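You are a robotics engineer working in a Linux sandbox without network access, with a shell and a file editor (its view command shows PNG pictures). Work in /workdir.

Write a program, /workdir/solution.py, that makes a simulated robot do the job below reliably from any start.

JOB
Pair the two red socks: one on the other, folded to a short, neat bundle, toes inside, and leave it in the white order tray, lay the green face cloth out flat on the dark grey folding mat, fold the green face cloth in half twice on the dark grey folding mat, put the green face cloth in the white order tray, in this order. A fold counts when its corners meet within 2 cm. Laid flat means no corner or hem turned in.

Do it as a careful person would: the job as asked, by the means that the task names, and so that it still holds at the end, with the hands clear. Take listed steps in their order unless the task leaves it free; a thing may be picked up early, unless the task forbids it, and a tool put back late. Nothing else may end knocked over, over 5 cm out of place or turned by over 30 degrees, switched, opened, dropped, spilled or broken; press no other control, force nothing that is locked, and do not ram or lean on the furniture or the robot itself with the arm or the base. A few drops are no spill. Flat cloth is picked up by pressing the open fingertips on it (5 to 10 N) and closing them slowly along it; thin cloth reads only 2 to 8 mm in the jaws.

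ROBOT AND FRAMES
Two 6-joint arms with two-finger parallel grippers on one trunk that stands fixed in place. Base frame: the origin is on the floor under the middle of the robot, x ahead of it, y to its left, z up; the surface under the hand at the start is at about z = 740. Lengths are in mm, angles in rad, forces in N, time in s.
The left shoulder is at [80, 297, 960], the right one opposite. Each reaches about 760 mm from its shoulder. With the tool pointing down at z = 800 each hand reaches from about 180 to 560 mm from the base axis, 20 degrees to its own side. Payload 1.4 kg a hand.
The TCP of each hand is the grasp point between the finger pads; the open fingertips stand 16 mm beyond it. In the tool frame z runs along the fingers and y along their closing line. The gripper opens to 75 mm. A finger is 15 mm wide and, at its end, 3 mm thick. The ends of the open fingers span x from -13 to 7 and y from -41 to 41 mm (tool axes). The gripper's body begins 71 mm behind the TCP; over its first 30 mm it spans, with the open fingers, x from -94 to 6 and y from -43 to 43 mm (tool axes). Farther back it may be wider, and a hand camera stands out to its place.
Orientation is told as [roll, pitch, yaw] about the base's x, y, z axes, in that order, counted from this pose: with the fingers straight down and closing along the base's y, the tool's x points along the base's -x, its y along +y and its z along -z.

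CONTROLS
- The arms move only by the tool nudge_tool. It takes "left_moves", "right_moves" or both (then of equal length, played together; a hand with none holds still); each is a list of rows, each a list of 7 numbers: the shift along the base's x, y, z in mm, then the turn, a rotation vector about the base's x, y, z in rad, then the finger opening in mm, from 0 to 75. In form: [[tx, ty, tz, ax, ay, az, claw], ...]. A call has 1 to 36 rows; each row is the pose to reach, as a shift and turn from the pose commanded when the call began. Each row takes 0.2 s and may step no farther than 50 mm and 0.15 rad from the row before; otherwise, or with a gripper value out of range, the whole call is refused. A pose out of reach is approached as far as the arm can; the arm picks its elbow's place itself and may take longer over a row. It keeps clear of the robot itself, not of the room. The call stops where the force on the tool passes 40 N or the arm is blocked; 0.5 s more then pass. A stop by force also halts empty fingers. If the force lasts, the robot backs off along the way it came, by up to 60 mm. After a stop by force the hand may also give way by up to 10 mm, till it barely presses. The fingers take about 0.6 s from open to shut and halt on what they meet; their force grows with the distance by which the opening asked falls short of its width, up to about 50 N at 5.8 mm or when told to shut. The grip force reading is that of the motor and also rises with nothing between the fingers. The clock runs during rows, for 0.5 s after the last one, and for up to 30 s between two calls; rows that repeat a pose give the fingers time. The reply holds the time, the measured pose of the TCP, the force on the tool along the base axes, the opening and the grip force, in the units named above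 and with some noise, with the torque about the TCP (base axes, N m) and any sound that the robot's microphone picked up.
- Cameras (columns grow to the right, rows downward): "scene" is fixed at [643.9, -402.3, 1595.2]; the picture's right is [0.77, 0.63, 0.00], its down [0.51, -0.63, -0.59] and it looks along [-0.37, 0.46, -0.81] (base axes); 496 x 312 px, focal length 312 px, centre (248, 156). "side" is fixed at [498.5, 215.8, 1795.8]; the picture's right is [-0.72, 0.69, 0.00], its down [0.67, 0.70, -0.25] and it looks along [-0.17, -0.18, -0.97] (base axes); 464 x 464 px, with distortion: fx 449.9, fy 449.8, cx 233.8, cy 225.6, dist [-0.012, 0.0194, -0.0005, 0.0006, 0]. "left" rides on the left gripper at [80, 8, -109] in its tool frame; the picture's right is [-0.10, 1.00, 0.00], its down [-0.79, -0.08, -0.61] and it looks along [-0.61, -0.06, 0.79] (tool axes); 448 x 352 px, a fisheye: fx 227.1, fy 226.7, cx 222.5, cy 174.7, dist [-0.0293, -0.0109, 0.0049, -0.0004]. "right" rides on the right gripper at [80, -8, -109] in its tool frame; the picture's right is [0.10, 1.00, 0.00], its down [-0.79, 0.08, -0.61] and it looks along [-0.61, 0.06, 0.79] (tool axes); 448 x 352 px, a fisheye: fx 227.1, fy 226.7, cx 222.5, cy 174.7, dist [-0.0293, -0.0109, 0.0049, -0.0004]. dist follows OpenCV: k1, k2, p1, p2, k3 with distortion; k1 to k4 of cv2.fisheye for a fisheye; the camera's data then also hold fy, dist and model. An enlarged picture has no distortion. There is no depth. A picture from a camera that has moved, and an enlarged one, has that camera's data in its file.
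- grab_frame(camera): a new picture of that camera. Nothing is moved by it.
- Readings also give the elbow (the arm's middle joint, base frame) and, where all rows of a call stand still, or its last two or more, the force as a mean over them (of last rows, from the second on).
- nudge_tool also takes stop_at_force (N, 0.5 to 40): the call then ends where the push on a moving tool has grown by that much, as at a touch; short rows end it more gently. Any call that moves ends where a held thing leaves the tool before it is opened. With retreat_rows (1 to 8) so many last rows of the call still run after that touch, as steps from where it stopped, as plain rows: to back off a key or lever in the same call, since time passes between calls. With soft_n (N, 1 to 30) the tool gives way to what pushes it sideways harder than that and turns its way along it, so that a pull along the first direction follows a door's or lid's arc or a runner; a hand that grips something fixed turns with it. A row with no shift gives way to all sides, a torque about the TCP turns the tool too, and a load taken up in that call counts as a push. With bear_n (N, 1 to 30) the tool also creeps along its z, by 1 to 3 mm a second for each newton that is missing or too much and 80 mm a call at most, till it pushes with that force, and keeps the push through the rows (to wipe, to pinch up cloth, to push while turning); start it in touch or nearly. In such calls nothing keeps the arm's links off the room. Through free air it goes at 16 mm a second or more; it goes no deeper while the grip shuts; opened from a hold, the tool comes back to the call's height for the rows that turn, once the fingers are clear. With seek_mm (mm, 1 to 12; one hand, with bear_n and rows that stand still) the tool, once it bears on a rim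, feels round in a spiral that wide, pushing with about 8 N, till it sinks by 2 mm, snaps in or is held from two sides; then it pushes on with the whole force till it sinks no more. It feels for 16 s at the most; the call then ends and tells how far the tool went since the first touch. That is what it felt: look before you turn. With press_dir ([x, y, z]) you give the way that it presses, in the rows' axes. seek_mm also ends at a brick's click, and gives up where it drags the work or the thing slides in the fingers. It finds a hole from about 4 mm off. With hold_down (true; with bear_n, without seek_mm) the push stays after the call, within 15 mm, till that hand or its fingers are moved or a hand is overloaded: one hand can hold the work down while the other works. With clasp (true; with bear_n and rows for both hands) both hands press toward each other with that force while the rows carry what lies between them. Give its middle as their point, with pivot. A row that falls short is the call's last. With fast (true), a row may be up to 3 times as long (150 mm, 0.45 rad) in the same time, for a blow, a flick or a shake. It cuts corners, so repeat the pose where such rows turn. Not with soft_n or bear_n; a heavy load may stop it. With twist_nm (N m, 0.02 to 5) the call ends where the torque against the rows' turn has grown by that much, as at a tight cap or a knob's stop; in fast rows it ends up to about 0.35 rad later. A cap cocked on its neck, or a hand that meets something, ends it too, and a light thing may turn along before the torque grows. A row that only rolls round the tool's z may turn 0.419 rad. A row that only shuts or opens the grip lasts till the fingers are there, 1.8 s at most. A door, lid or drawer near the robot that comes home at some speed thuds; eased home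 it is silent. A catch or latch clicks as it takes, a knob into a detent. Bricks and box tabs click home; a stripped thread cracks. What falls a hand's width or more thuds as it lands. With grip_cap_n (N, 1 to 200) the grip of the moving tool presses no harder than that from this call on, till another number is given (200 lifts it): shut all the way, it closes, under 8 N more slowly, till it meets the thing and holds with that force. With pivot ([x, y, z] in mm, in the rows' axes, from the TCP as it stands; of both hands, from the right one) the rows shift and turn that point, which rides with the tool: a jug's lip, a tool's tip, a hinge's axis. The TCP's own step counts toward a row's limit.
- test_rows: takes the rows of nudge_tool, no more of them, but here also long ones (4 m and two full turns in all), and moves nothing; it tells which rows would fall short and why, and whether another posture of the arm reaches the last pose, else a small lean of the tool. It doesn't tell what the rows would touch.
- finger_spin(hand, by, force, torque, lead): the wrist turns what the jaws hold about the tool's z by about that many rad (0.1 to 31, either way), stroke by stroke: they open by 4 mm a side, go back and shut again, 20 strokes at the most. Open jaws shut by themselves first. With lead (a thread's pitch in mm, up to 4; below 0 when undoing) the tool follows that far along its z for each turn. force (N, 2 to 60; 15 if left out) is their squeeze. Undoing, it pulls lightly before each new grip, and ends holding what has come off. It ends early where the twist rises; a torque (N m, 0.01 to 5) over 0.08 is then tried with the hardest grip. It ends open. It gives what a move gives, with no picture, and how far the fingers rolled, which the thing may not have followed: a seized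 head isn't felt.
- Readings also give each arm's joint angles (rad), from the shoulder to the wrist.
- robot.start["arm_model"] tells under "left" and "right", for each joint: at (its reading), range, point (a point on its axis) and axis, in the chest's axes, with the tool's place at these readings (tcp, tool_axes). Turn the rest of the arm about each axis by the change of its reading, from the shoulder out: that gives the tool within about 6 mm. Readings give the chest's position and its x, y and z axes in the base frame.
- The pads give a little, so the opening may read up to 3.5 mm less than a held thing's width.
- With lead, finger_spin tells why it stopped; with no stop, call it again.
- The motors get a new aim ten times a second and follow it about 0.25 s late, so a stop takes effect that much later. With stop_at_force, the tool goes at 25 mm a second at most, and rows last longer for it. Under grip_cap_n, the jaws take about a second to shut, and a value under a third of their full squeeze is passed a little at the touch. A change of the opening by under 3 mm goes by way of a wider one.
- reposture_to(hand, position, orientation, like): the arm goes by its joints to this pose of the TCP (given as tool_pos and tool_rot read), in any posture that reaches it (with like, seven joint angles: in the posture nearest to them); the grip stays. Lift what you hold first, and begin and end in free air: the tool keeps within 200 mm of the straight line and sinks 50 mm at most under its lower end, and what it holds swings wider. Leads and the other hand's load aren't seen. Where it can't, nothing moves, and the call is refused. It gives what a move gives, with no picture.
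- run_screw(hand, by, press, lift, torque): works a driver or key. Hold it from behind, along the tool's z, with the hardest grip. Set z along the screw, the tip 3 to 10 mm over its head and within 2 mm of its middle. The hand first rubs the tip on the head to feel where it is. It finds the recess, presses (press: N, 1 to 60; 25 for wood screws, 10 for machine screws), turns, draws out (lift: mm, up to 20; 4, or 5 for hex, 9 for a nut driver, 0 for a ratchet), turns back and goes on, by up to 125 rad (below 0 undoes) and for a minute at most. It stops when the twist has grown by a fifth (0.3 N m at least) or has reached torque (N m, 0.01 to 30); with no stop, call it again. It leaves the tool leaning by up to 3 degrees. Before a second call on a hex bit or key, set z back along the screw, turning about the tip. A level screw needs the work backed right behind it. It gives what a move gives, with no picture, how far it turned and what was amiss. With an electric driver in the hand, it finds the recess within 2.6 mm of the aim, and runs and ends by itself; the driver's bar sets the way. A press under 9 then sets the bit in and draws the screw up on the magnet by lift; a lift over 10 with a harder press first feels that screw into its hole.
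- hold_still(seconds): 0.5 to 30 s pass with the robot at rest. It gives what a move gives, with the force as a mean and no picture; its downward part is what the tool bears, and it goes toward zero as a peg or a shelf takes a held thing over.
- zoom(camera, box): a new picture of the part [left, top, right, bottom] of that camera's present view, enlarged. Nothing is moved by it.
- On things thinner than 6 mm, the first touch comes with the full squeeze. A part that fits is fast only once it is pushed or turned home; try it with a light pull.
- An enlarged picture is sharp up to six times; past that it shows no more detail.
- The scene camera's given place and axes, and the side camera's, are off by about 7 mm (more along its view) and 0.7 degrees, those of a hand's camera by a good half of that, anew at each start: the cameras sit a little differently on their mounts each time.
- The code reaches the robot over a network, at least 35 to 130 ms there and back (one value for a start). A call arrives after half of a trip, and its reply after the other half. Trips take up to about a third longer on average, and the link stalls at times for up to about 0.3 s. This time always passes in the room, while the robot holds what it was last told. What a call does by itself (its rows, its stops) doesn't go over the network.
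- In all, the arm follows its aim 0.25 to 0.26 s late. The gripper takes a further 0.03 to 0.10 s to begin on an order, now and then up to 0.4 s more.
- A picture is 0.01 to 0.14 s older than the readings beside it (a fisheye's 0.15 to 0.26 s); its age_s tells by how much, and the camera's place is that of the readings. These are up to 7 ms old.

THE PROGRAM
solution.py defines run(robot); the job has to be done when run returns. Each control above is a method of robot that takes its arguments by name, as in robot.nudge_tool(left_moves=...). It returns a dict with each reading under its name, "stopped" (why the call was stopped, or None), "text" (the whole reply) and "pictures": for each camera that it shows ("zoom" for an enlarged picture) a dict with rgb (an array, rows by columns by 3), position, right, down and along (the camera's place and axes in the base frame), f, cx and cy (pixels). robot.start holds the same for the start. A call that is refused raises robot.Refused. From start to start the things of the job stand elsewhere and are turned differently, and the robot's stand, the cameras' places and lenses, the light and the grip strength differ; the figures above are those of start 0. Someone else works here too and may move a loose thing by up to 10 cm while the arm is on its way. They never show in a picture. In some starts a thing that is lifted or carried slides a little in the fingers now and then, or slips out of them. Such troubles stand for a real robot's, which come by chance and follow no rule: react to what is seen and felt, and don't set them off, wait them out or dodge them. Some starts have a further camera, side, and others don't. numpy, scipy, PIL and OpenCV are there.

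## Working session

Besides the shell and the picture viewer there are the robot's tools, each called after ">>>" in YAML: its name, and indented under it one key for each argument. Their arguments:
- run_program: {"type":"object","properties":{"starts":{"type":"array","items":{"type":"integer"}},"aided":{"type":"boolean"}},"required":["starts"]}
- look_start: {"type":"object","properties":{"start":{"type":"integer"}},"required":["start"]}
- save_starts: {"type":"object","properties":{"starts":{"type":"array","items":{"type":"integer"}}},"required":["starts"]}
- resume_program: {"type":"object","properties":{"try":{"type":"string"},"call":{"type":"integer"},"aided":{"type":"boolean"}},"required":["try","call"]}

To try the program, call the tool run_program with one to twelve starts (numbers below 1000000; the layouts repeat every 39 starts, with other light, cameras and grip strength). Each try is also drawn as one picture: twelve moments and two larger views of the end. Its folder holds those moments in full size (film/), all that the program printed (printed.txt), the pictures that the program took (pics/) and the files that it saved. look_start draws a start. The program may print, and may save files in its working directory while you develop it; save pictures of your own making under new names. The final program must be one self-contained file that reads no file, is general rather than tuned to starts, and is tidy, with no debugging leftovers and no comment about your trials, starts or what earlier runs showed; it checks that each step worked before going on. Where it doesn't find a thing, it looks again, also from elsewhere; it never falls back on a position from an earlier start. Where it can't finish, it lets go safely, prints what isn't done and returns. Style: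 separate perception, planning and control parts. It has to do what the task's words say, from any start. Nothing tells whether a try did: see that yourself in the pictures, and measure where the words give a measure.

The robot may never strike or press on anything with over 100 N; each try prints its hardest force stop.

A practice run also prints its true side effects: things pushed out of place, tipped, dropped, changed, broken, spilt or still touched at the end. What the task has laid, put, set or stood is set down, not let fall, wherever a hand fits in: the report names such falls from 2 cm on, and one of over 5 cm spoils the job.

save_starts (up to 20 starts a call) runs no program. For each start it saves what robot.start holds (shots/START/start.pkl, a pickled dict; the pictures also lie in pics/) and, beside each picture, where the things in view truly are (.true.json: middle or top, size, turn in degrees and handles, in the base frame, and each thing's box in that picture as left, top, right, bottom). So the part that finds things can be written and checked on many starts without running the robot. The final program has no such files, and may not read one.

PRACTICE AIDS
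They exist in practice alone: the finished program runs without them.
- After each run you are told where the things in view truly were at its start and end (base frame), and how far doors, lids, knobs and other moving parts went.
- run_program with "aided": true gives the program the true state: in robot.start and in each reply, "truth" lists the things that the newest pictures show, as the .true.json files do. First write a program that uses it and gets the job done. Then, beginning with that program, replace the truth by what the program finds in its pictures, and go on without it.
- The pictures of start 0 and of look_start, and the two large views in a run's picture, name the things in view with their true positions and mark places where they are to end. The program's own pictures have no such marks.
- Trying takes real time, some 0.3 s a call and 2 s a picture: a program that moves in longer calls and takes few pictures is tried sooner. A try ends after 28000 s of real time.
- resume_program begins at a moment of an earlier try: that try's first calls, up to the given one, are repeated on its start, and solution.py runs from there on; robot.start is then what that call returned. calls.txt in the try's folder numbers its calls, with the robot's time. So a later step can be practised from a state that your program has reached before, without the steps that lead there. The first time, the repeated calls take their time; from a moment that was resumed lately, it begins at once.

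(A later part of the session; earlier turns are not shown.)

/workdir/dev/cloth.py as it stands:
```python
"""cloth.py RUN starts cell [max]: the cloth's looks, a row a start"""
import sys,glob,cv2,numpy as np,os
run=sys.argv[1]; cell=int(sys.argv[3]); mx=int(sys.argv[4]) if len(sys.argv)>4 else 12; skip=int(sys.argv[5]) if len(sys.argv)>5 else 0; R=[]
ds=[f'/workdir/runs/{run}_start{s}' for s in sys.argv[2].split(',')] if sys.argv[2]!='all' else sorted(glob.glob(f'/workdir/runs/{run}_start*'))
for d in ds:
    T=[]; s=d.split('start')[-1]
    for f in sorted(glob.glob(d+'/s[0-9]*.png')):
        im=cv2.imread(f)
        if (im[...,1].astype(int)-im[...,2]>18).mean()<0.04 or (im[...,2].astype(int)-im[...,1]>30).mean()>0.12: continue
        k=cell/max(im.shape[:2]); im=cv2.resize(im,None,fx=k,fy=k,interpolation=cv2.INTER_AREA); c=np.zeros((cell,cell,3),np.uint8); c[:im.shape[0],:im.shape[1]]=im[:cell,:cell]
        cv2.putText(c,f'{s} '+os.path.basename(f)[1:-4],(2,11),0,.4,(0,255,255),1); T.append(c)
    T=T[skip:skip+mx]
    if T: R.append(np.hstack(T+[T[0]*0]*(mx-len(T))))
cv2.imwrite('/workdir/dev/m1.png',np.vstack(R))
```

>>> run_program:
  starts: [117,120,137,138,155,141,121,129,118,149,139,132]
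  aided: true

```text
start 117: the program ran to its end; ended at 217 s after 149 calls; force stops 0; side effects: none; picture: runs/023_start117/film.png
truly, at the start (base frame, mm): white order tray top [390.0, 399.0, 745.0], turned 97.0 degrees; red sock middle [287.0, 130.0, 746.0]; red sock middle [437.0, 110.0, 746.0]; green face cloth middle [373.0, -163.0, 760.0]; dark grey folding mat top [350.0, 130.0, 742.0], turned 90.0 degrees; white order tray middle [390.0, 399.0, 761.0], turned -83.0 degrees; brown folding box lid flap middle [330.0, -357.0, 741.0], turned to 0.0 degrees (shut 90.0, open 0.0)
truly, at the end (base frame, mm): white order tray top [390.0, 399.0, 745.0], turned 97.0 degrees; red sock middle [326.0, 82.0, 755.0]; red sock middle [392.0, 140.0, 746.0]; green face cloth middle [373.0, -163.0, 760.0]; dark grey folding mat top [350.0, 130.0, 742.0], turned 90.0 degrees; brown folding box left back ear middle [217.0, -549.0, 741.0], turned to 0.0 degrees (shut 90.0, open 0.0); brown folding box left lid wing middle [228.0, -447.0, 741.0], turned to 0.0 degrees (shut 90.0, open 0.0); brown folding box back wall middle [330.0, -548.0, 741.0], turned to -0.0 degrees (shut 90.0, open 0.0); brown folding box lid middle [330.0, -450.0, 741.0], turned to 0.0 degrees (shut 90.0, open 0.0); brown folding box left side middle [217.0, -652.0, 741.0], turned to -0.0 degrees (shut 90.0, open 0.0); white order tray middle [390.0, 399.0, 761.0], turned -83.0 degrees; brown folding box middle [330.0, -652.0, 741.0], turned 0.0 degrees; brown folding box lid flap middle [330.0, -357.0, 741.0], turned to 0.0 degrees (shut 90.0, open 0.0); brown folding box right lid wing middle [432.0, -447.0, 741.0], turned to 0.0 degrees (shut 90.0, open 0.0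); brown folding box right back ear middle [443.0, -549.0, 741.0], turned to 0.0 degrees (shut 90.0, open 0.0); brown folding box right side middle [443.0, -652.0, 741.0], turned to -0.0 degrees (shut 90.0, open 0.0)
truly, parts that move: brown folding box lid flap turns from 90 (shut) to 0 (open) degrees: 0 at the start, 0 to 0 on the way, 0 at the end; brown folding box left back ear turns from 90 (shut) to 0 (open) degrees: 0 at the start, 0 to 0 on the way, 0 at the end; brown folding box left lid wing turns from 90 (shut) to 0 (open) degrees: 0 at the start, 0 to 0 on the way, 0 at the end; brown folding box back wall turns from 90 (shut) to 0 (open) degrees: -0 at the start, -0 to -0 on the way, -0 at the end; brown folding box lid turns from 90 (shut) to 0 (open) degrees: 0 at the start, 0 to 0 on the way, 0 at the end; brown folding box left side turns from 90 (shut) to 0 (open) degrees: -0 at the start, -0 to -0 on the way, -0 at the end; brown folding box right lid wing turns from 90 (shut) to 0 (open) degrees: 0 at the start, 0 to 0 on the way, 0 at the end; brown folding box right back ear turns from 90 (shut) to 0 (open) degrees: 0 at the start, 0 to 0 on the way, 0 at the end
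217s stack toe cuff stow !not in the stow spread spread spread FAIL(gave up)

start 120: the program ran to its end; ended at 482 s after 350 calls; force stops 1, the hardest at 40 N; side effects: none; picture: runs/023_start120/film.png
truly, at the start (base frame, mm): white order tray top [431.0, 366.0, 744.0], turned -89.0 degrees; red sock middle [287.0, 80.0, 746.0]; red sock middle [437.0, 60.0, 746.0]; green face cloth middle [378.0, -203.0, 760.0]; dark grey folding mat top [350.0, 80.0, 742.0], turned 90.0 degrees; white order tray middle [431.0, 366.0, 760.0], turned 91.0 degrees; brown folding box lid flap middle [330.0, -407.0, 741.0], turned to 0.0 degrees (shut 90.0, open 0.0)
truly, at the end (base frame, mm): white order tray top [431.0, 367.0, 744.0], turned -89.0 degrees; red sock middle [518.0, 374.0, 759.0]; red sock middle [515.0, 370.0, 760.0]; green face cloth middle [412.0, 80.0, 745.0]; dark grey folding mat top [350.0, 80.0, 742.0], turned 90.0 degrees; brown folding box left lid wing middle [228.0, -497.0, 741.0], turned to 0.0 degrees (shut 90.0, open 0.0); brown folding box lid middle [330.0, -500.0, 741.0], turned to 0.0 degrees (shut 90.0, open 0.0); brown folding box lid flap middle [330.0, -407.0, 741.0], turned to 0.0 degrees (shut 90.0, open 0.0); brown folding box left back ear middle [217.0, -599.0, 741.0], turned to 0.0 degrees (shut 90.0, open 0.0); brown folding box back wall middle [330.0, -598.0, 741.0], turned to -0.0 degrees (shut 90.0, open 0.0); brown folding box right lid wing middle [432.0, -497.0, 741.0], turned to 0.0 degrees (shut 90.0, open 0.0); brown folding box right back ear middle [443.0, -599.0, 741.0], turned to 0.0 degrees (shut 90.0, open 0.0); white order tray middle [431.0, 367.0, 760.0], turned 91.0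 degrees; brown folding box left side middle [217.0, -702.0, 741.0], turned to -0.0 degrees (shut 90.0, open 0.0); brown folding box middle [330.0, -702.0, 741.0], turned 0.0 degrees; brown folding box right side middle [443.0, -702.0, 741.0], turned to -0.0 degrees (shut 90.0, open 0.0)
truly, parts that move: brown folding box lid flap turns from 90 (shut) to 0 (open) degrees: 0 at the start, 0 to 0 on the way, 0 at the end; brown folding box left lid wing turns from 90 (shut) to 0 (open) degrees: 0 at the start, 0 to 0 on the way, 0 at the end; brown folding box lid turns from 90 (shut) to 0 (open) degrees: 0 at the start, 0 to 0 on the way, 0 at the end; brown folding box left back ear turns from 90 (shut) to 0 (open) degrees: 0 at the start, 0 to 0 on the way, 0 at the end; brown folding box back wall turns from 90 (shut) to 0 (open) degrees: -0 at the start, -0 to -0 on the way, -0 at the end; brown folding box right lid wing turns from 90 (shut) to 0 (open) degrees: 0 at the start, 0 to 0 on the way, 0 at the end; brown folding box right back ear turns from 90 (shut) to 0 (open) degrees: 0 at the start, 0 to 0 on the way, 0 at the end; brown folding box left side turns from 90 (shut) to 0 (open) degrees: -0 at the start, -0 to -0 on the way, -0 at the end
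482s stack toe !not where  toe cuff stow OK drag !not where  drag !stopped in row 7 (left h drag lay_out !left hand out of reach,  lay_out !not where  lay_out !not in the lay_out !not where  lay_out lay_out !not in the lay_out !not where  lay_out lay_out !not in the lay_out !not where  lay_out !not in the FAIL(gave up)

start 137: the program ran to its end; ended at 643 s after 448 calls; force stops 1, the hardest at 40 N; side effects: none; picture: runs/023_start137/film.png
truly, at the start (base frame, mm): white order tray top [402.0, 217.0, 744.0], turned 88.0 degrees; red sock middle [287.0, -70.0, 746.0]; red sock middle [437.0, -90.0, 746.0]; green face cloth middle [319.0, -345.0, 757.0]; dark grey folding mat top [350.0, -70.0, 742.0], turned 90.0 degrees; white order tray middle [402.0, 217.0, 760.0], turned -92.0 degrees; brown folding box lid flap middle [330.0, -557.0, 741.0], turned to 0.0 degrees (shut 90.0, open 0.0)
truly, at the end (base frame, mm): white order tray top [402.0, 217.0, 744.0], turned 88.0 degrees; red sock middle [468.0, 212.0, 758.0]; red sock middle [471.0, 212.0, 759.0]; green face cloth middle [326.0, -59.0, 748.0]; dark grey folding mat top [350.0, -70.0, 742.0], turned 90.0 degrees; brown folding box lid flap middle [330.0, -557.0, 741.0], turned to 0.0 degrees (shut 90.0, open 0.0); brown folding box left lid wing middle [228.0, -647.0, 741.0], turned to 0.0 degrees (shut 90.0, open 0.0); brown folding box lid middle [330.0, -650.0, 741.0], turned to 0.0 degrees (shut 90.0, open 0.0); blue t-shirt middle [404.0, 620.0, 742.0]; brown folding box right lid wing middle [432.0, -647.0, 741.0], turned to 0.0 degrees (shut 90.0, open 0.0); brown folding box left back ear middle [217.0, -749.0, 741.0], turned to 0.0 degrees (shut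 90.0, open 0.0); brown folding box back wall middle [330.0, -748.0, 741.0], turned to -0.0 degrees (shut 90.0, open 0.0); white order tray middle [402.0, 217.0, 760.0], turned -92.0 degrees; brown folding box right back ear middle [443.0, -749.0, 741.0], turned to 0.0 degrees (shut 90.0, open 0.0); brown folding box left side middle [217.0, -852.0, 741.0], turned to -0.0 degrees (shut 90.0, open 0.0); brown folding box middle [330.0, -852.0, 741.0], turned 0.0 degrees
truly, parts that move: brown folding box lid flap turns from 90 (shut) to 0 (open) degrees: 0 at the start, 0 to 0 on the way, 0 at the end; brown folding box left lid wing turns from 90 (shut) to 0 (open) degrees: 0 at the start, 0 to 0 on the way, 0 at the end; brown folding box lid turns from 90 (shut) to 0 (open) degrees: 0 at the start, 0 to 0 on the way, 0 at the end; brown folding box right lid wing turns from 90 (shut) to 0 (open) degrees: 0 at the start, 0 to 0 on the way, 0 at the end; brown folding box left back ear turns from 90 (shut) to 0 (open) degrees: 0 at the start, 0 to 0 on the way, 0 at the end; brown folding box back wall turns from 90 (shut) to 0 (open) degrees: -0 at the start, -0 to -0 on the way, -0 at the end; brown folding box right back ear turns from 90 (shut) to 0 (open) degrees: 0 at the start, 0 to 0 on the way, 0 at the end; brown folding box left side turns from 90 (shut) to 0 (open) degrees: -0 at the start, -0 to -0 on the way, -0 at the end
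642s stack !stopped in row 2 (right  stack toe cuff stow OK drag lay_out f1 lay_out lay_out lay_out f1 lay_out lay_out lay_out lay_out f1 lay_out lay_out FAIL(gave up)

start 138: the program ran to its end; ended at 527 s after 375 calls; force stops 1, the hardest at 40 N; side effects: none; picture: runs/023_start138/film.png
truly, at the start (base frame, mm): white order tray top [498.0, 227.0, 744.0], turned -89.0 degrees; red sock middle [287.0, -70.0, 746.0]; red sock middle [437.0, -90.0, 746.0]; green face cloth middle [309.0, -353.0, 760.0]; dark grey folding mat top [350.0, -70.0, 742.0], turned 90.0 degrees; white order tray middle [498.0, 227.0, 760.0], turned 91.0 degrees; brown folding box lid flap middle [330.0, -557.0, 741.0], turned to 0.0 degrees (shut 90.0, open 0.0); brown folding box lid middle [330.0, -650.0, 741.0], turned to 0.0 degrees (shut 90.0, open 0.0); brown folding box left lid wing middle [228.0, -647.0, 741.0], turned to 0.0 degrees (shut 90.0, open 0.0)
truly, at the end (base frame, mm): white order tray top [498.0, 227.0, 744.0], turned -89.0 degrees; red sock middle [599.0, 255.0, 758.0]; red sock middle [597.0, 254.0, 759.0]; green face cloth middle [399.0, -88.0, 746.0]; dark grey folding mat top [350.0, -70.0, 742.0], turned 90.0 degrees; brown folding box lid flap middle [330.0, -557.0, 741.0], turned to 0.0 degrees (shut 90.0, open 0.0); brown folding box left lid wing middle [228.0, -647.0, 741.0], turned to 0.0 degrees (shut 90.0, open 0.0); brown folding box lid middle [330.0, -650.0, 741.0], turned to 0.0 degrees (shut 90.0, open 0.0); blue t-shirt middle [404.0, 620.0, 742.0]; brown folding box right lid wing middle [432.0, -647.0, 741.0], turned to 0.0 degrees (shut 90.0, open 0.0); brown folding box left back ear middle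 [217.0, -749.0, 741.0], turned to 0.0 degrees (shut 90.0, open 0.0); brown folding box back wall middle [330.0, -748.0, 741.0], turned to -0.0 degrees (shut 90.0, open 0.0); brown folding box right back ear middle [443.0, -749.0, 741.0], turned to 0.0 degrees (shut 90.0, open 0.0); white order tray middle [498.0, 227.0, 760.0], turned 91.0 degrees; brown folding box left side middle [217.0, -852.0, 741.0], turned to -0.0 degrees (shut 90.0, open 0.0); brown folding box middle [330.0, -852.0, 741.0], turned 0.0 degrees
truly, parts that move: brown folding box lid flap turns from 90 (shut) to 0 (open) degrees: 0 at the start, 0 to 0 on the way, 0 at the end; brown folding box lid turns from 90 (shut) to 0 (open) degrees: 0 at the start, 0 to 0 on the way, 0 at the end; brown folding box left lid wing turns from 90 (shut) to 0 (open) degrees: 0 at the start, 0 to 0 on the way, 0 at the end; brown folding box right lid wing turns from 90 (shut) to 0 (open) degrees: 0 at the start, 0 to 0 on the way, 0 at the end; brown folding box left back ear turns from 90 (shut) to 0 (open) degrees: 0 at the start, 0 to 0 on the way, 0 at the end; brown folding box back wall turns from 90 (shut) to 0 (open) degrees: -0 at the start, -0 to -0 on the way, -0 at the end; brown folding box right back ear turns from 90 (shut) to 0 (open) degrees: 0 at the start, 0 to 0 on the way, 0 at the end; brown folding box left side turns from 90 (shut) to 0 (open) degrees: -0 at the start, -0 to -0 on the way, -0 at the end
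527s stack toe cuff stow OK drag lay_out lay_out lay_out lay_out !stopped in row 15 (left  lay_out lay_out !right hand out of reach, lay_out !not where  lay_out !right hand out of reach, lay_out !not where  lay_out f1 !not where  f1 !stopped in row 7 (left h FAIL(gave up)

start 155: the program ran to its end; ended at 714 s after 512 calls; force stops 0; side effects: none; picture: runs/023_start155/film.png
truly, at the start (base frame, mm): white order tray top [350.0, 415.0, 744.0], turned 90.0 degrees; red sock middle [287.0, 130.0, 746.0]; red sock middle [437.0, 110.0, 746.0]; green face cloth middle [341.0, -156.0, 759.0]; dark grey folding mat top [350.0, 130.0, 742.0], turned 90.0 degrees; white order tray middle [350.0, 415.0, 760.0], turned -90.0 degrees; brown folding box lid flap middle [330.0, -357.0, 741.0], turned to 0.0 degrees (shut 90.0, open 0.0)
truly, at the end (base frame, mm): white order tray top [350.0, 416.0, 744.0], turned 90.0 degrees; red sock middle [436.0, 424.0, 761.0]; red sock middle [436.0, 416.0, 761.0]; green face cloth middle [384.0, 126.0, 745.0]; dark grey folding mat top [350.0, 130.0, 742.0], turned 90.0 degrees; brown folding box left back ear middle [217.0, -549.0, 741.0], turned to 0.0 degrees (shut 90.0, open 0.0); brown folding box left lid wing middle [228.0, -447.0, 741.0], turned to 0.0 degrees (shut 90.0, open 0.0); brown folding box back wall middle [330.0, -548.0, 741.0], turned to -0.0 degrees (shut 90.0, open 0.0); brown folding box lid middle [330.0, -450.0, 741.0], turned to 0.0 degrees (shut 90.0, open 0.0); white order tray middle [350.0, 416.0, 760.0], turned -90.0 degrees; brown folding box left side middle [217.0, -652.0, 741.0], turned to -0.0 degrees (shut 90.0, open 0.0); brown folding box middle [330.0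, -652.0, 741.0], turned 0.0 degrees; brown folding box lid flap middle [330.0, -357.0, 741.0], turned to 0.0 degrees (shut 90.0, open 0.0); brown folding box right lid wing middle [432.0, -447.0, 741.0], turned to 0.0 degrees (shut 90.0, open 0.0); brown folding box right back ear middle [443.0, -549.0, 741.0], turned to 0.0 degrees (shut 90.0, open 0.0); brown folding box right side middle [443.0, -652.0, 741.0], turned to -0.0 degrees (shut 90.0, open 0.0)
truly, parts that move: brown folding box lid flap turns from 90 (shut) to 0 (open) degrees: 0 at the start, 0 to 0 on the way, 0 at the end; brown folding box left lid wing turns from 90 (shut) to 0 (open) degrees: 0 at the start, 0 to 0 on the way, 0 at the end; brown folding box left back ear turns from 90 (shut) to 0 (open) degrees: 0 at the start, 0 to 0 on the way, 0 at the end; brown folding box back wall turns from 90 (shut) to 0 (open) degrees: -0 at the start, -0 to -0 on the way, -0 at the end; brown folding box lid turns from 90 (shut) to 0 (open) degrees: 0 at the start, 0 to 0 on the way, 0 at the end; brown folding box left side turns from 90 (shut) to 0 (open) degrees: -0 at the start, -0 to -0 on the way, -0 at the end; brown folding box right lid wing turns from 90 (shut) to 0 (open) degrees: 0 at the start, 0 to 0 on the way, 0 at the end; brown folding box right back ear turns from 90 (shut) to 0 (open) degrees: 0 at the start, 0 to 0 on the way, 0 at the end
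714s stack !not in the stack !stopped in row 5 (right  stack toe toe cuff stow OK drag lay_out lay_out f1 lay_out lay_out f1 lay_out lay_out lay_out lay_out f1 !left hand out of reach,  lay_out lay_out FAIL(gave up)

start 141: the program ran to its end; ended at 632 s after 449 calls; force stops 0; side effects: none; picture: runs/023_start141/film.png
truly, at the start (base frame, mm): white order tray top [414.0, 241.0, 745.0], turned 86.0 degrees; red sock middle [337.0, -20.0, 746.0]; red sock middle [487.0, -40.0, 746.0]; green face cloth middle [440.0, -298.0, 758.0]; dark grey folding mat top [400.0, -20.0, 742.0], turned 90.0 degrees; white order tray middle [414.0, 241.0, 761.0], turned -94.0 degrees; brown folding box lid flap middle [380.0, -507.0, 741.0], turned to 0.0 degrees (shut 90.0, open 0.0)
truly, at the end (base frame, mm): white order tray top [414.0, 244.0, 745.0], turned 86.0 degrees; red sock middle [475.0, 232.0, 763.0]; red sock middle [480.0, 233.0, 762.0]; green face cloth middle [422.0, -31.0, 745.0]; dark grey folding mat top [400.0, -20.0, 742.0], turned 90.0 degrees; brown folding box left lid wing middle [278.0, -597.0, 741.0], turned to 0.0 degrees (shut 90.0, open 0.0); brown folding box lid flap middle [380.0, -507.0, 741.0], turned to 0.0 degrees (shut 90.0, open 0.0); brown folding box lid middle [380.0, -600.0, 741.0], turned to 0.0 degrees (shut 90.0, open 0.0); brown folding box left back ear middle [267.0, -699.0, 741.0], turned to 0.0 degrees (shut 90.0, open 0.0); brown folding box back wall middle [380.0, -698.0, 741.0], turned to -0.0 degrees (shut 90.0, open 0.0); brown folding box right lid wing middle [482.0, -597.0, 741.0], turned to 0.0 degrees (shut 90.0, open 0.0); blue t-shirt middle [454.0, 670.0, 742.0]; white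 order tray middle [414.0, 244.0, 761.0], turned -94.0 degrees; brown folding box right back ear middle [493.0, -699.0, 741.0], turned to 0.0 degrees (shut 90.0, open 0.0); brown folding box left side middle [267.0, -802.0, 741.0], turned to -0.0 degrees (shut 90.0, open 0.0); brown folding box middle [380.0, -802.0, 741.0], turned 0.0 degrees
truly, parts that move: brown folding box lid flap turns from 90 (shut) to 0 (open) degrees: 0 at the start, 0 to 0 on the way, 0 at the end; brown folding box left lid wing turns from 90 (shut) to 0 (open) degrees: 0 at the start, 0 to 0 on the way, 0 at the end; brown folding box lid turns from 90 (shut) to 0 (open) degrees: 0 at the start, 0 to 0 on the way, 0 at the end; brown folding box left back ear turns from 90 (shut) to 0 (open) degrees: 0 at the start, 0 to 0 on the way, 0 at the end; brown folding box back wall turns from 90 (shut) to 0 (open) degrees: -0 at the start, -0 to -0 on the way, -0 at the end; brown folding box right lid wing turns from 90 (shut) to 0 (open) degrees: 0 at the start, 0 to 0 on the way, 0 at the end; brown folding box right back ear turns from 90 (shut) to 0 (open) degrees: 0 at the start, 0 to 0 on the way, 0 at the end; brown folding box left side turns from 90 (shut) to 0 (open) degrees: -0 at the start, -0 to -0 on the way, -0 at the end
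632s stack toe cuff stow !not where  stow OK drag lay_out f1 !not in the f1 lay_out lay_out lay_out lay_out lay_out lay_out lay_out lay_out lay_out lay_out !not where  FAIL(gave up)

start 121: the program ran to its end; ended at 593 s after 418 calls; force stops 0; side effects: none; picture: runs/023_start121/film.png
truly, at the start (base frame, mm): white order tray top [654.0, 323.0, 745.0], turned 85.0 degrees; red sock middle [337.0, 80.0, 746.0]; red sock middle [487.0, 60.0, 746.0]; green face cloth middle [345.0, -206.0, 758.0]; dark grey folding mat top [400.0, 80.0, 742.0], turned 90.0 degrees; white order tray middle [654.0, 323.0, 761.0], turned -95.0 degrees; brown folding box lid flap middle [380.0, -407.0, 741.0], turned to 0.0 degrees (shut 90.0, open 0.0)
truly, at the end (base frame, mm): white order tray top [654.0, 325.0, 745.0], turned 85.0 degrees; red sock middle [706.0, 334.0, 759.0]; red sock middle [703.0, 335.0, 761.0]; green face cloth middle [441.0, 68.0, 745.0]; dark grey folding mat top [400.0, 80.0, 742.0], turned 90.0 degrees; brown folding box left lid wing middle [278.0, -497.0, 741.0], turned to 0.0 degrees (shut 90.0, open 0.0); brown folding box left back ear middle [267.0, -599.0, 741.0], turned to 0.0 degrees (shut 90.0, open 0.0); brown folding box lid middle [380.0, -500.0, 741.0], turned to 0.0 degrees (shut 90.0, open 0.0); brown folding box lid flap middle [380.0, -407.0, 741.0], turned to 0.0 degrees (shut 90.0, open 0.0); brown folding box back wall middle [380.0, -598.0, 741.0], turned to -0.0 degrees (shut 90.0, open 0.0); brown folding box left side middle [267.0, -702.0, 741.0], turned to -0.0 degrees (shut 90.0, open 0.0); brown folding box right lid wing middle [482.0, -497.0, 741.0], turned to 0.0 degrees (shut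 90.0, open 0.0); brown folding box middle [380.0, -702.0, 741.0], turned 0.0 degrees; brown folding box right back ear middle [493.0, -599.0, 741.0], turned to 0.0 degrees (shut 90.0, open 0.0); brown folding box left front ear middle [267.0, -804.0, 741.0], turned to -0.0 degrees (shut 90.0, open 0.0); brown folding box right side middle [493.0, -702.0, 741.0], turned to -0.0 degrees (shut 90.0, open 0.0)
truly, parts that move: brown folding box lid flap turns from 90 (shut) to 0 (open) degrees: 0 at the start, 0 to 0 on the way, 0 at the end; brown folding box left lid wing turns from 90 (shut) to 0 (open) degrees: 0 at the start, 0 to 0 on the way, 0 at the end; brown folding box left back ear turns from 90 (shut) to 0 (open) degrees: 0 at the start, 0 to 0 on the way, 0 at the end; brown folding box lid turns from 90 (shut) to 0 (open) degrees: 0 at the start, 0 to 0 on the way, 0 at the end; brown folding box back wall turns from 90 (shut) to 0 (open) degrees: -0 at the start, -0 to -0 on the way, -0 at the end; brown folding box left side turns from 90 (shut) to 0 (open) degrees: -0 at the start, -0 to -0 on the way, -0 at the end; brown folding box right lid wing turns from 90 (shut) to 0 (open) degrees: 0 at the start, 0 to 0 on the way, 0 at the end; brown folding box right back ear turns from 90 (shut) to 0 (open) degrees: 0 at the start, 0 to 0 on the way, 0 at the end
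592s stack toe cuff stow OK drag lay_out lay_out f1 lay_out lay_out f1 !stopped in row 3 (left h f1 !not in the f1 lay_out lay_out f1 !stopped in row 3 (left h f1 !not where  f1 !stopped in row 3 (left h FAIL(gave up)

start 129: the program ran to its end; ended at 536 s after 385 calls; force stops 0; side effects: none; picture: runs/023_start129/film.png
truly, at the start (base frame, mm): white order tray top [500.0, 415.0, 744.0], turned 90.0 degrees; red sock middle [437.0, 130.0, 746.0]; red sock middle [587.0, 110.0, 746.0]; green face cloth middle [494.0, -138.0, 759.0]; dark grey folding mat top [500.0, 130.0, 742.0], turned 90.0 degrees; white order tray middle [500.0, 415.0, 760.0], turned -90.0 degrees; brown folding box lid flap middle [480.0, -357.0, 741.0], turned to 0.0 degrees (shut 90.0, open 0.0)
truly, at the end (base frame, mm): white order tray top [500.0, 415.0, 744.0], turned 90.0 degrees; red sock middle [587.0, 418.0, 758.0]; red sock middle [584.0, 418.0, 757.0]; green face cloth middle [398.0, 137.0, 748.0]; dark grey folding mat top [500.0, 130.0, 742.0], turned 90.0 degrees; brown folding box left back ear middle [367.0, -549.0, 741.0], turned to 0.0 degrees (shut 90.0, open 0.0); brown folding box left lid wing middle [378.0, -447.0, 741.0], turned to 0.0 degrees (shut 90.0, open 0.0); brown folding box left side middle [367.0, -652.0, 741.0], turned to -0.0 degrees (shut 90.0, open 0.0); brown folding box lid middle [480.0, -450.0, 741.0], turned to 0.0 degrees (shut 90.0, open 0.0); brown folding box back wall middle [480.0, -548.0, 741.0], turned to -0.0 degrees (shut 90.0, open 0.0); white order tray middle [500.0, 415.0, 760.0], turned -90.0 degrees; brown folding box lid flap middle [480.0, -357.0, 741.0], turned to 0.0 degrees (shut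 90.0, open 0.0); brown folding box middle [480.0, -652.0, 741.0], turned 0.0 degrees; brown folding box left front ear middle [367.0, -754.0, 741.0], turned to -0.0 degrees (shut 90.0, open 0.0); brown folding box right lid wing middle [582.0, -447.0, 741.0], turned to 0.0 degrees (shut 90.0, open 0.0); brown folding box right back ear middle [593.0, -549.0, 741.0], turned to 0.0 degrees (shut 90.0, open 0.0)
truly, parts that move: brown folding box lid flap turns from 90 (shut) to 0 (open) degrees: 0 at the start, 0 to 0 on the way, 0 at the end; brown folding box left back ear turns from 90 (shut) to 0 (open) degrees: 0 at the start, 0 to 0 on the way, 0 at the end; brown folding box left lid wing turns from 90 (shut) to 0 (open) degrees: 0 at the start, 0 to 0 on the way, 0 at the end; brown folding box left side turns from 90 (shut) to 0 (open) degrees: -0 at the start, -0 to -0 on the way, -0 at the end; brown folding box lid turns from 90 (shut) to 0 (open) degrees: 0 at the start, 0 to 0 on the way, 0 at the end; brown folding box back wall turns from 90 (shut) to 0 (open) degrees: -0 at the start, -0 to -0 on the way, -0 at the end; brown folding box left front ear turns from 90 (shut) to 0 (open) degrees: -0 at the start, -0 to -0 on the way, -0 at the end; brown folding box right lid wing turns from 90 (shut) to 0 (open) degrees: 0 at the start, 0 to 0 on the way, 0 at the end
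536s stack toe cuff stow OK drag !left hand out of reach,  drag lay_out f1 lay_out lay_out lay_out !not where  lay_out lay_out !not where  lay_out f1 !stopped in row 3 (right  lay_out f1 lay_out FAIL(gave up)

start 118: the program ran to its end; ended at 654 s after 464 calls; force stops 0; side effects: none; picture: runs/023_start118/film.png
truly, at the start (base frame, mm): white order tray top [500.0, 215.0, 744.0], turned 90.0 degrees; red sock middle [437.0, -70.0, 746.0]; red sock middle [587.0, -90.0, 746.0]; green face cloth middle [549.0, -364.0, 757.0]; dark grey folding mat top [500.0, -70.0, 742.0], turned 90.0 degrees; white order tray middle [500.0, 215.0, 760.0], turned -90.0 degrees; brown folding box lid flap middle [480.0, -557.0, 741.0], turned to 0.0 degrees (shut 90.0, open 0.0)
truly, at the end (base frame, mm): white order tray top [500.0, 215.0, 744.0], turned 90.0 degrees; red sock middle [596.0, 233.0, 757.0]; red sock middle [590.0, 238.0, 756.0]; green face cloth middle [458.0, -65.0, 745.0]; dark grey folding mat top [500.0, -70.0, 742.0], turned 90.0 degrees; brown folding box left lid wing middle [378.0, -647.0, 741.0], turned to 0.0 degrees (shut 90.0, open 0.0); brown folding box lid flap middle [480.0, -557.0, 741.0], turned to 0.0 degrees (shut 90.0, open 0.0); brown folding box lid middle [480.0, -650.0, 741.0], turned to 0.0 degrees (shut 90.0, open 0.0); brown folding box left back ear middle [367.0, -749.0, 741.0], turned to 0.0 degrees (shut 90.0, open 0.0); blue t-shirt middle [554.0, 620.0, 742.0]; brown folding box back wall middle [480.0, -748.0, 741.0], turned to -0.0 degrees (shut 90.0, open 0.0); brown folding box right lid wing middle [582.0, -647.0, 741.0], turned to 0.0 degrees (shut 90.0, open 0.0); white order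 tray middle [500.0, 215.0, 760.0], turned -90.0 degrees; brown folding box left side middle [367.0, -852.0, 741.0], turned to -0.0 degrees (shut 90.0, open 0.0)
truly, parts that move: brown folding box lid flap turns from 90 (shut) to 0 (open) degrees: 0 at the start, 0 to 0 on the way, 0 at the end; brown folding box left lid wing turns from 90 (shut) to 0 (open) degrees: 0 at the start, 0 to 0 on the way, 0 at the end; brown folding box lid turns from 90 (shut) to 0 (open) degrees: 0 at the start, 0 to 0 on the way, 0 at the end; brown folding box left back ear turns from 90 (shut) to 0 (open) degrees: 0 at the start, 0 to 0 on the way, 0 at the end; brown folding box back wall turns from 90 (shut) to 0 (open) degrees: -0 at the start, -0 to -0 on the way, -0 at the end; brown folding box right lid wing turns from 90 (shut) to 0 (open) degrees: 0 at the start, 0 to 0 on the way, 0 at the end; brown folding box left side turns from 90 (shut) to 0 (open) degrees: -0 at the start, -0 to -0 on the way, -0 at the end; brown folding box right back ear turns from 90 (shut) to 0 (open) degrees: 0 at the start, 0 to 0 on the way, 0 at the end
654s stack toe cuff stow OK drag lay_out lay_out lay_out lay_out lay_out lay_out lay_out lay_out lay_out lay_out f1 lay_out lay_out FAIL(gave up)

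start 149: the program ran to its end; ended at 724 s after 510 calls; force stops 0; side effects: none; picture: runs/023_start149/film.png
truly, at the start (base frame, mm): white order tray top [405.0, 348.0, 745.0], turned 92.0 degrees; red sock middle [287.0, 80.0, 746.0]; red sock middle [437.0, 60.0, 746.0]; green face cloth middle [308.0, -210.0, 758.0]; dark grey folding mat top [350.0, 80.0, 742.0], turned 90.0 degrees; white order tray middle [405.0, 348.0, 761.0], turned -88.0 degrees; brown folding box lid flap middle [330.0, -407.0, 741.0], turned to 0.0 degrees (shut 90.0, open 0.0)
truly, at the end (base frame, mm): white order tray top [408.0, 358.0, 744.0], turned 91.0 degrees; red sock middle [494.0, 358.0, 760.0]; red sock middle [501.0, 358.0, 760.0]; green face cloth middle [393.0, 81.0, 745.0]; dark grey folding mat top [350.0, 80.0, 742.0], turned 90.0 degrees; brown folding box left lid wing middle [228.0, -497.0, 741.0], turned to 0.0 degrees (shut 90.0, open 0.0); brown folding box lid middle [330.0, -500.0, 741.0], turned to 0.0 degrees (shut 90.0, open 0.0); brown folding box left back ear middle [217.0, -599.0, 741.0], turned to 0.0 degrees (shut 90.0, open 0.0); brown folding box lid flap middle [330.0, -407.0, 741.0], turned to 0.0 degrees (shut 90.0, open 0.0); brown folding box back wall middle [330.0, -598.0, 741.0], turned to -0.0 degrees (shut 90.0, open 0.0); brown folding box right lid wing middle [432.0, -497.0, 741.0], turned to 0.0 degrees (shut 90.0, open 0.0); white order tray middle [408.0, 358.0, 760.0], turned -89.0 degrees; brown folding box left side middle [217.0, -702.0, 741.0], turned to -0.0 degrees (shut 90.0, open 0.0); brown folding box right back ear middle [443.0, -599.0, 741.0], turned to 0.0 degrees (shut 90.0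, open 0.0); brown folding box middle [330.0, -702.0, 741.0], turned 0.0 degrees; brown folding box right side middle [443.0, -702.0, 741.0], turned to -0.0 degrees (shut 90.0, open 0.0)
truly, parts that move: brown folding box lid flap turns from 90 (shut) to 0 (open) degrees: 0 at the start, 0 to 0 on the way, 0 at the end; brown folding box left lid wing turns from 90 (shut) to 0 (open) degrees: 0 at the start, 0 to 0 on the way, 0 at the end; brown folding box lid turns from 90 (shut) to 0 (open) degrees: 0 at the start, 0 to 0 on the way, 0 at the end; brown folding box left back ear turns from 90 (shut) to 0 (open) degrees: 0 at the start, 0 to 0 on the way, 0 at the end; brown folding box back wall turns from 90 (shut) to 0 (open) degrees: -0 at the start, -0 to -0 on the way, -0 at the end; brown folding box right lid wing turns from 90 (shut) to 0 (open) degrees: 0 at the start, 0 to 0 on the way, 0 at the end; brown folding box left side turns from 90 (shut) to 0 (open) degrees: -0 at the start, -0 to -0 on the way, -0 at the end; brown folding box right back ear turns from 90 (shut) to 0 (open) degrees: 0 at the start, 0 to 0 on the way, 0 at the end
724s stack toe cuff stow spread cuff stow OK drag lay_out !left hand out of reach,  lay_out !not where  lay_out f1 lay_out f1 lay_out spread spread lay_out lay_out f1 lay_out FAIL(gave up)

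start 139: the program ran to its end; ended at 528 s after 377 calls; force stops 0; side effects: none; picture: runs/023_start139/film.png
truly, at the start (base frame, mm): white order tray top [526.0, 402.0, 745.0], turned 92.0 degrees; red sock middle [437.0, 130.0, 746.0]; red sock middle [587.0, 110.0, 746.0]; green face cloth middle [480.0, -156.0, 760.0]; dark grey folding mat top [500.0, 130.0, 742.0], turned 90.0 degrees; white order tray middle [526.0, 402.0, 761.0], turned -88.0 degrees; brown folding box lid flap middle [480.0, -357.0, 741.0], turned to 0.0 degrees (shut 90.0, open 0.0)
truly, at the end (base frame, mm): white order tray top [526.0, 402.0, 745.0], turned 92.0 degrees; red sock middle [622.0, 438.0, 759.0]; red sock middle [633.0, 402.0, 755.0]; green face cloth middle [473.0, 128.0, 745.0]; dark grey folding mat top [500.0, 130.0, 742.0], turned 90.0 degrees; brown folding box left back ear middle [367.0, -549.0, 741.0], turned to 0.0 degrees (shut 90.0, open 0.0); brown folding box left lid wing middle [378.0, -447.0, 741.0], turned to 0.0 degrees (shut 90.0, open 0.0); brown folding box left side middle [367.0, -652.0, 741.0], turned to -0.0 degrees (shut 90.0, open 0.0); brown folding box lid middle [480.0, -450.0, 741.0], turned to 0.0 degrees (shut 90.0, open 0.0); brown folding box back wall middle [480.0, -548.0, 741.0], turned to -0.0 degrees (shut 90.0, open 0.0); brown folding box lid flap middle [480.0, -357.0, 741.0], turned to 0.0 degrees (shut 90.0, open 0.0); white order tray middle [526.0, 402.0, 761.0], turned -88.0 degrees; brown folding box middle [480.0, -652.0, 741.0], turned 0.0 degrees; brown folding box left front ear middle [367.0, -754.0, 741.0], turned to -0.0 degrees (shut 90.0, open 0.0); brown folding box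 right lid wing middle [582.0, -447.0, 741.0], turned to 0.0 degrees (shut 90.0, open 0.0); brown folding box right back ear middle [593.0, -549.0, 741.0], turned to 0.0 degrees (shut 90.0, open 0.0)
truly, parts that move: brown folding box lid flap turns from 90 (shut) to 0 (open) degrees: 0 at the start, 0 to 0 on the way, 0 at the end; brown folding box left back ear turns from 90 (shut) to 0 (open) degrees: 0 at the start, 0 to 0 on the way, 0 at the end; brown folding box left lid wing turns from 90 (shut) to 0 (open) degrees: 0 at the start, 0 to 0 on the way, 0 at the end; brown folding box left side turns from 90 (shut) to 0 (open) degrees: -0 at the start, -0 to -0 on the way, -0 at the end; brown folding box lid turns from 90 (shut) to 0 (open) degrees: 0 at the start, 0 to 0 on the way, 0 at the end; brown folding box back wall turns from 90 (shut) to 0 (open) degrees: -0 at the start, -0 to -0 on the way, -0 at the end; brown folding box left front ear turns from 90 (shut) to 0 (open) degrees: -0 at the start, -0 to -0 on the way, -0 at the end; brown folding box right lid wing turns from 90 (shut) to 0 (open) degrees: 0 at the start, 0 to 0 on the way, 0 at the end
528s stack toe cuff stow !not in the stow OK drag !not where  drag lay_out f1 !not where  lay_out f1 !not where  f1 !stopped in row 3 (right  f1 !not where  f1 !not in the f1 !not where  f1 lay_out f1 !not where  f1 !not in the FAIL(gave up)

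start 132: the program ran to its end; ended at 586 s after 427 calls; force stops 0; side effects: none; picture: runs/023_start132/film.png
truly, at the start (base frame, mm): white order tray top [491.0, 373.0, 744.0], turned -82.0 degrees; red sock middle [337.0, 80.0, 746.0]; red sock middle [487.0, 60.0, 746.0]; green face cloth middle [453.0, -206.0, 760.0]; dark grey folding mat top [400.0, 80.0, 742.0], turned 90.0 degrees; white order tray middle [491.0, 373.0, 760.0], turned 98.0 degrees; brown folding box lid flap middle [380.0, -407.0, 741.0], turned to 0.0 degrees (shut 90.0, open 0.0)
truly, at the end (base frame, mm): white order tray top [491.0, 373.0, 744.0], turned -82.0 degrees; red sock middle [577.0, 387.0, 757.0]; red sock middle [571.0, 388.0, 758.0]; green face cloth middle [429.0, 65.0, 745.0]; dark grey folding mat top [400.0, 80.0, 742.0], turned 90.0 degrees; brown folding box left lid wing middle [278.0, -497.0, 741.0], turned to 0.0 degrees (shut 90.0, open 0.0); brown folding box left back ear middle [267.0, -599.0, 741.0], turned to 0.0 degrees (shut 90.0, open 0.0); brown folding box lid middle [380.0, -500.0, 741.0], turned to 0.0 degrees (shut 90.0, open 0.0); brown folding box lid flap middle [380.0, -407.0, 741.0], turned to 0.0 degrees (shut 90.0, open 0.0); brown folding box back wall middle [380.0, -598.0, 741.0], turned to -0.0 degrees (shut 90.0, open 0.0); brown folding box left side middle [267.0, -702.0, 741.0], turned to -0.0 degrees (shut 90.0, open 0.0); brown folding box right lid wing middle [482.0, -497.0, 741.0], turned to 0.0 degrees (shut 90.0, open 0.0); brown folding box middle [380.0, -702.0, 741.0], turned 0.0 degrees; white order tray middle [491.0, 373.0, 760.0], turned 98.0 degrees; brown folding box right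 back ear middle [493.0, -599.0, 741.0], turned to 0.0 degrees (shut 90.0, open 0.0); brown folding box left front ear middle [267.0, -804.0, 741.0], turned to -0.0 degrees (shut 90.0, open 0.0)
truly, parts that move: brown folding box lid flap turns from 90 (shut) to 0 (open) degrees: 0 at the start, 0 to 0 on the way, 0 at the end; brown folding box left lid wing turns from 90 (shut) to 0 (open) degrees: 0 at the start, 0 to 0 on the way, 0 at the end; brown folding box left back ear turns from 90 (shut) to 0 (open) degrees: 0 at the start, 0 to 0 on the way, 0 at the end; brown folding box lid turns from 90 (shut) to 0 (open) degrees: 0 at the start, 0 to 0 on the way, 0 at the end; brown folding box back wall turns from 90 (shut) to 0 (open) degrees: -0 at the start, -0 to -0 on the way, -0 at the end; brown folding box left side turns from 90 (shut) to 0 (open) degrees: -0 at the start, -0 to -0 on the way, -0 at the end; brown folding box right lid wing turns from 90 (shut) to 0 (open) degrees: 0 at the start, 0 to 0 on the way, 0 at the end; brown folding box right back ear turns from 90 (shut) to 0 (open) degrees: 0 at the start, 0 to 0 on the way, 0 at the end
586s stack toe cuff stow OK drag lay_out !stopped in row 7 (left h drag lay_out !not in the lay_out f1 lay_out !not in the lay_out lay_out lay_out lay_out lay_out lay_out lay_out FAIL(gave up)
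```

```bash
cd /workdir && grep -E "TRUE|ABOVE|== DO f1|VAR" runs/023_start137/log.txt | cut -c1-230 | head -24; python dev/cloth.py 023 137,141,118,120 190 10 1
```

```text
TRUE ['OK'] [ 232. -353.  753.  376. -433.  764.  458. -264.  743.  223. -281.  743.]
TRUE ['drag'] [ 213. -125.  746.  274. -320.  748.  522. -207.  751.  411.   35.  748.]
TRUE ['lay_out'] [ 254. -200.  752.  528. -219.  745.  538.   60.  747.  262.   71.  745.]
== ABOVE 280 281 281 280 t3 d7 corners [ 261.3 -201.9  540.8 -215.7  550.2   64.7  269.4   77.8]
VAR bias 0
== DO f1 0.5 l[525.7  49.8]y-90l24>[292.9  60.6]y-90 r[ 517.3 -198.5]y85l8>[ 285.8 -187.1]y85 edges l[549.7  48.7]>[268.9  61.8] r[ 541.3 -199.7]>[ 261.8 -185.9]
TRUE ['f1'] [ 263.   71.  745.  262. -204.  750.  397. -208.  751.  401.   70.  745.]
== ABOVE 142 295 146 291 t11 d1679 corners [ 263.  -204.2  404.2 -214.1  409.1   80.6  263.    86.4]
TRUE ['lay_out'] [ 251.   80.  749.  257. -190.  751.  392. -192.  753.  387.   87.  759.]
TRUE ['lay_out'] [ 263.   75.  759.  261. -201.  759.  411. -203.  745.  415.   73.  750.]
TRUE ['lay_out'] [ 262. -202.  754.  536. -218.  745.  542.   61.  747.  268.   70.  745.]
== ABOVE 280 281 279 279 t4 d37 corners [ 267.9 -205.9  547.6 -216.1  550.9   65.1  272.1   72.6]
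VAR bias 0
== DO f1 0.5 l[526.7  49.9]y-85l24>[295.9  55.9]y-85 r[ 523.9 -199.4]y85l8>[ 292.1 -190.7]y85 edges l[550.7  49.1]>[271.9  56.6] r[ 547.8 -200.1]>[ 268.1 -189.9]
TRUE ['f1'] [ 252.   69.  745.  271. -204.  752.  401. -201.  758.  388.   76.  751.]
== ABOVE 141 294 140 288 t3 d474 corners [ 270.7 -205.   411.3 -205.7  394.2   88.   253.8   82.8]
TRUE ['lay_out'] [ 262.   68.  756.  261. -211.  748.  390. -210.  758.  395.   68.  752.]
TRUE ['lay_out'] [ 260.   75.  756.  262. -205.  746.  391. -202.  761.  391.   75.  755.]
TRUE ['lay_out'] [ 246.   72.  748.  257. -203.  750.  415. -201.  745.  422.   77.  749.]
TRUE ['lay_out'] [ 262.   70.  749.  261. -207.  748.  539. -204.  745.  538.   75.  747.]
== ABOVE 281 281 279 278 t2 d0 corners [ 269.6 -205.9  550.4 -201.5  549.2   79.4  269.8   72.1]
VAR bias 6
== DO f1 0.6 l[525.2  62.9]y-90l24>[293.8  50.6]y-90 r[ 526.3 -186. ]y90l8>[ 293.6 -195.4]y90 edges l[549.2  63.4]>[269.8  50.1] r[ 550.3 -185.5]>[ 269.6 -195.9]
TRUE ['f1'] [ 270.   70.  749.  268. -208.  748.  401. -211.  756.  407.   67.  751.]
```

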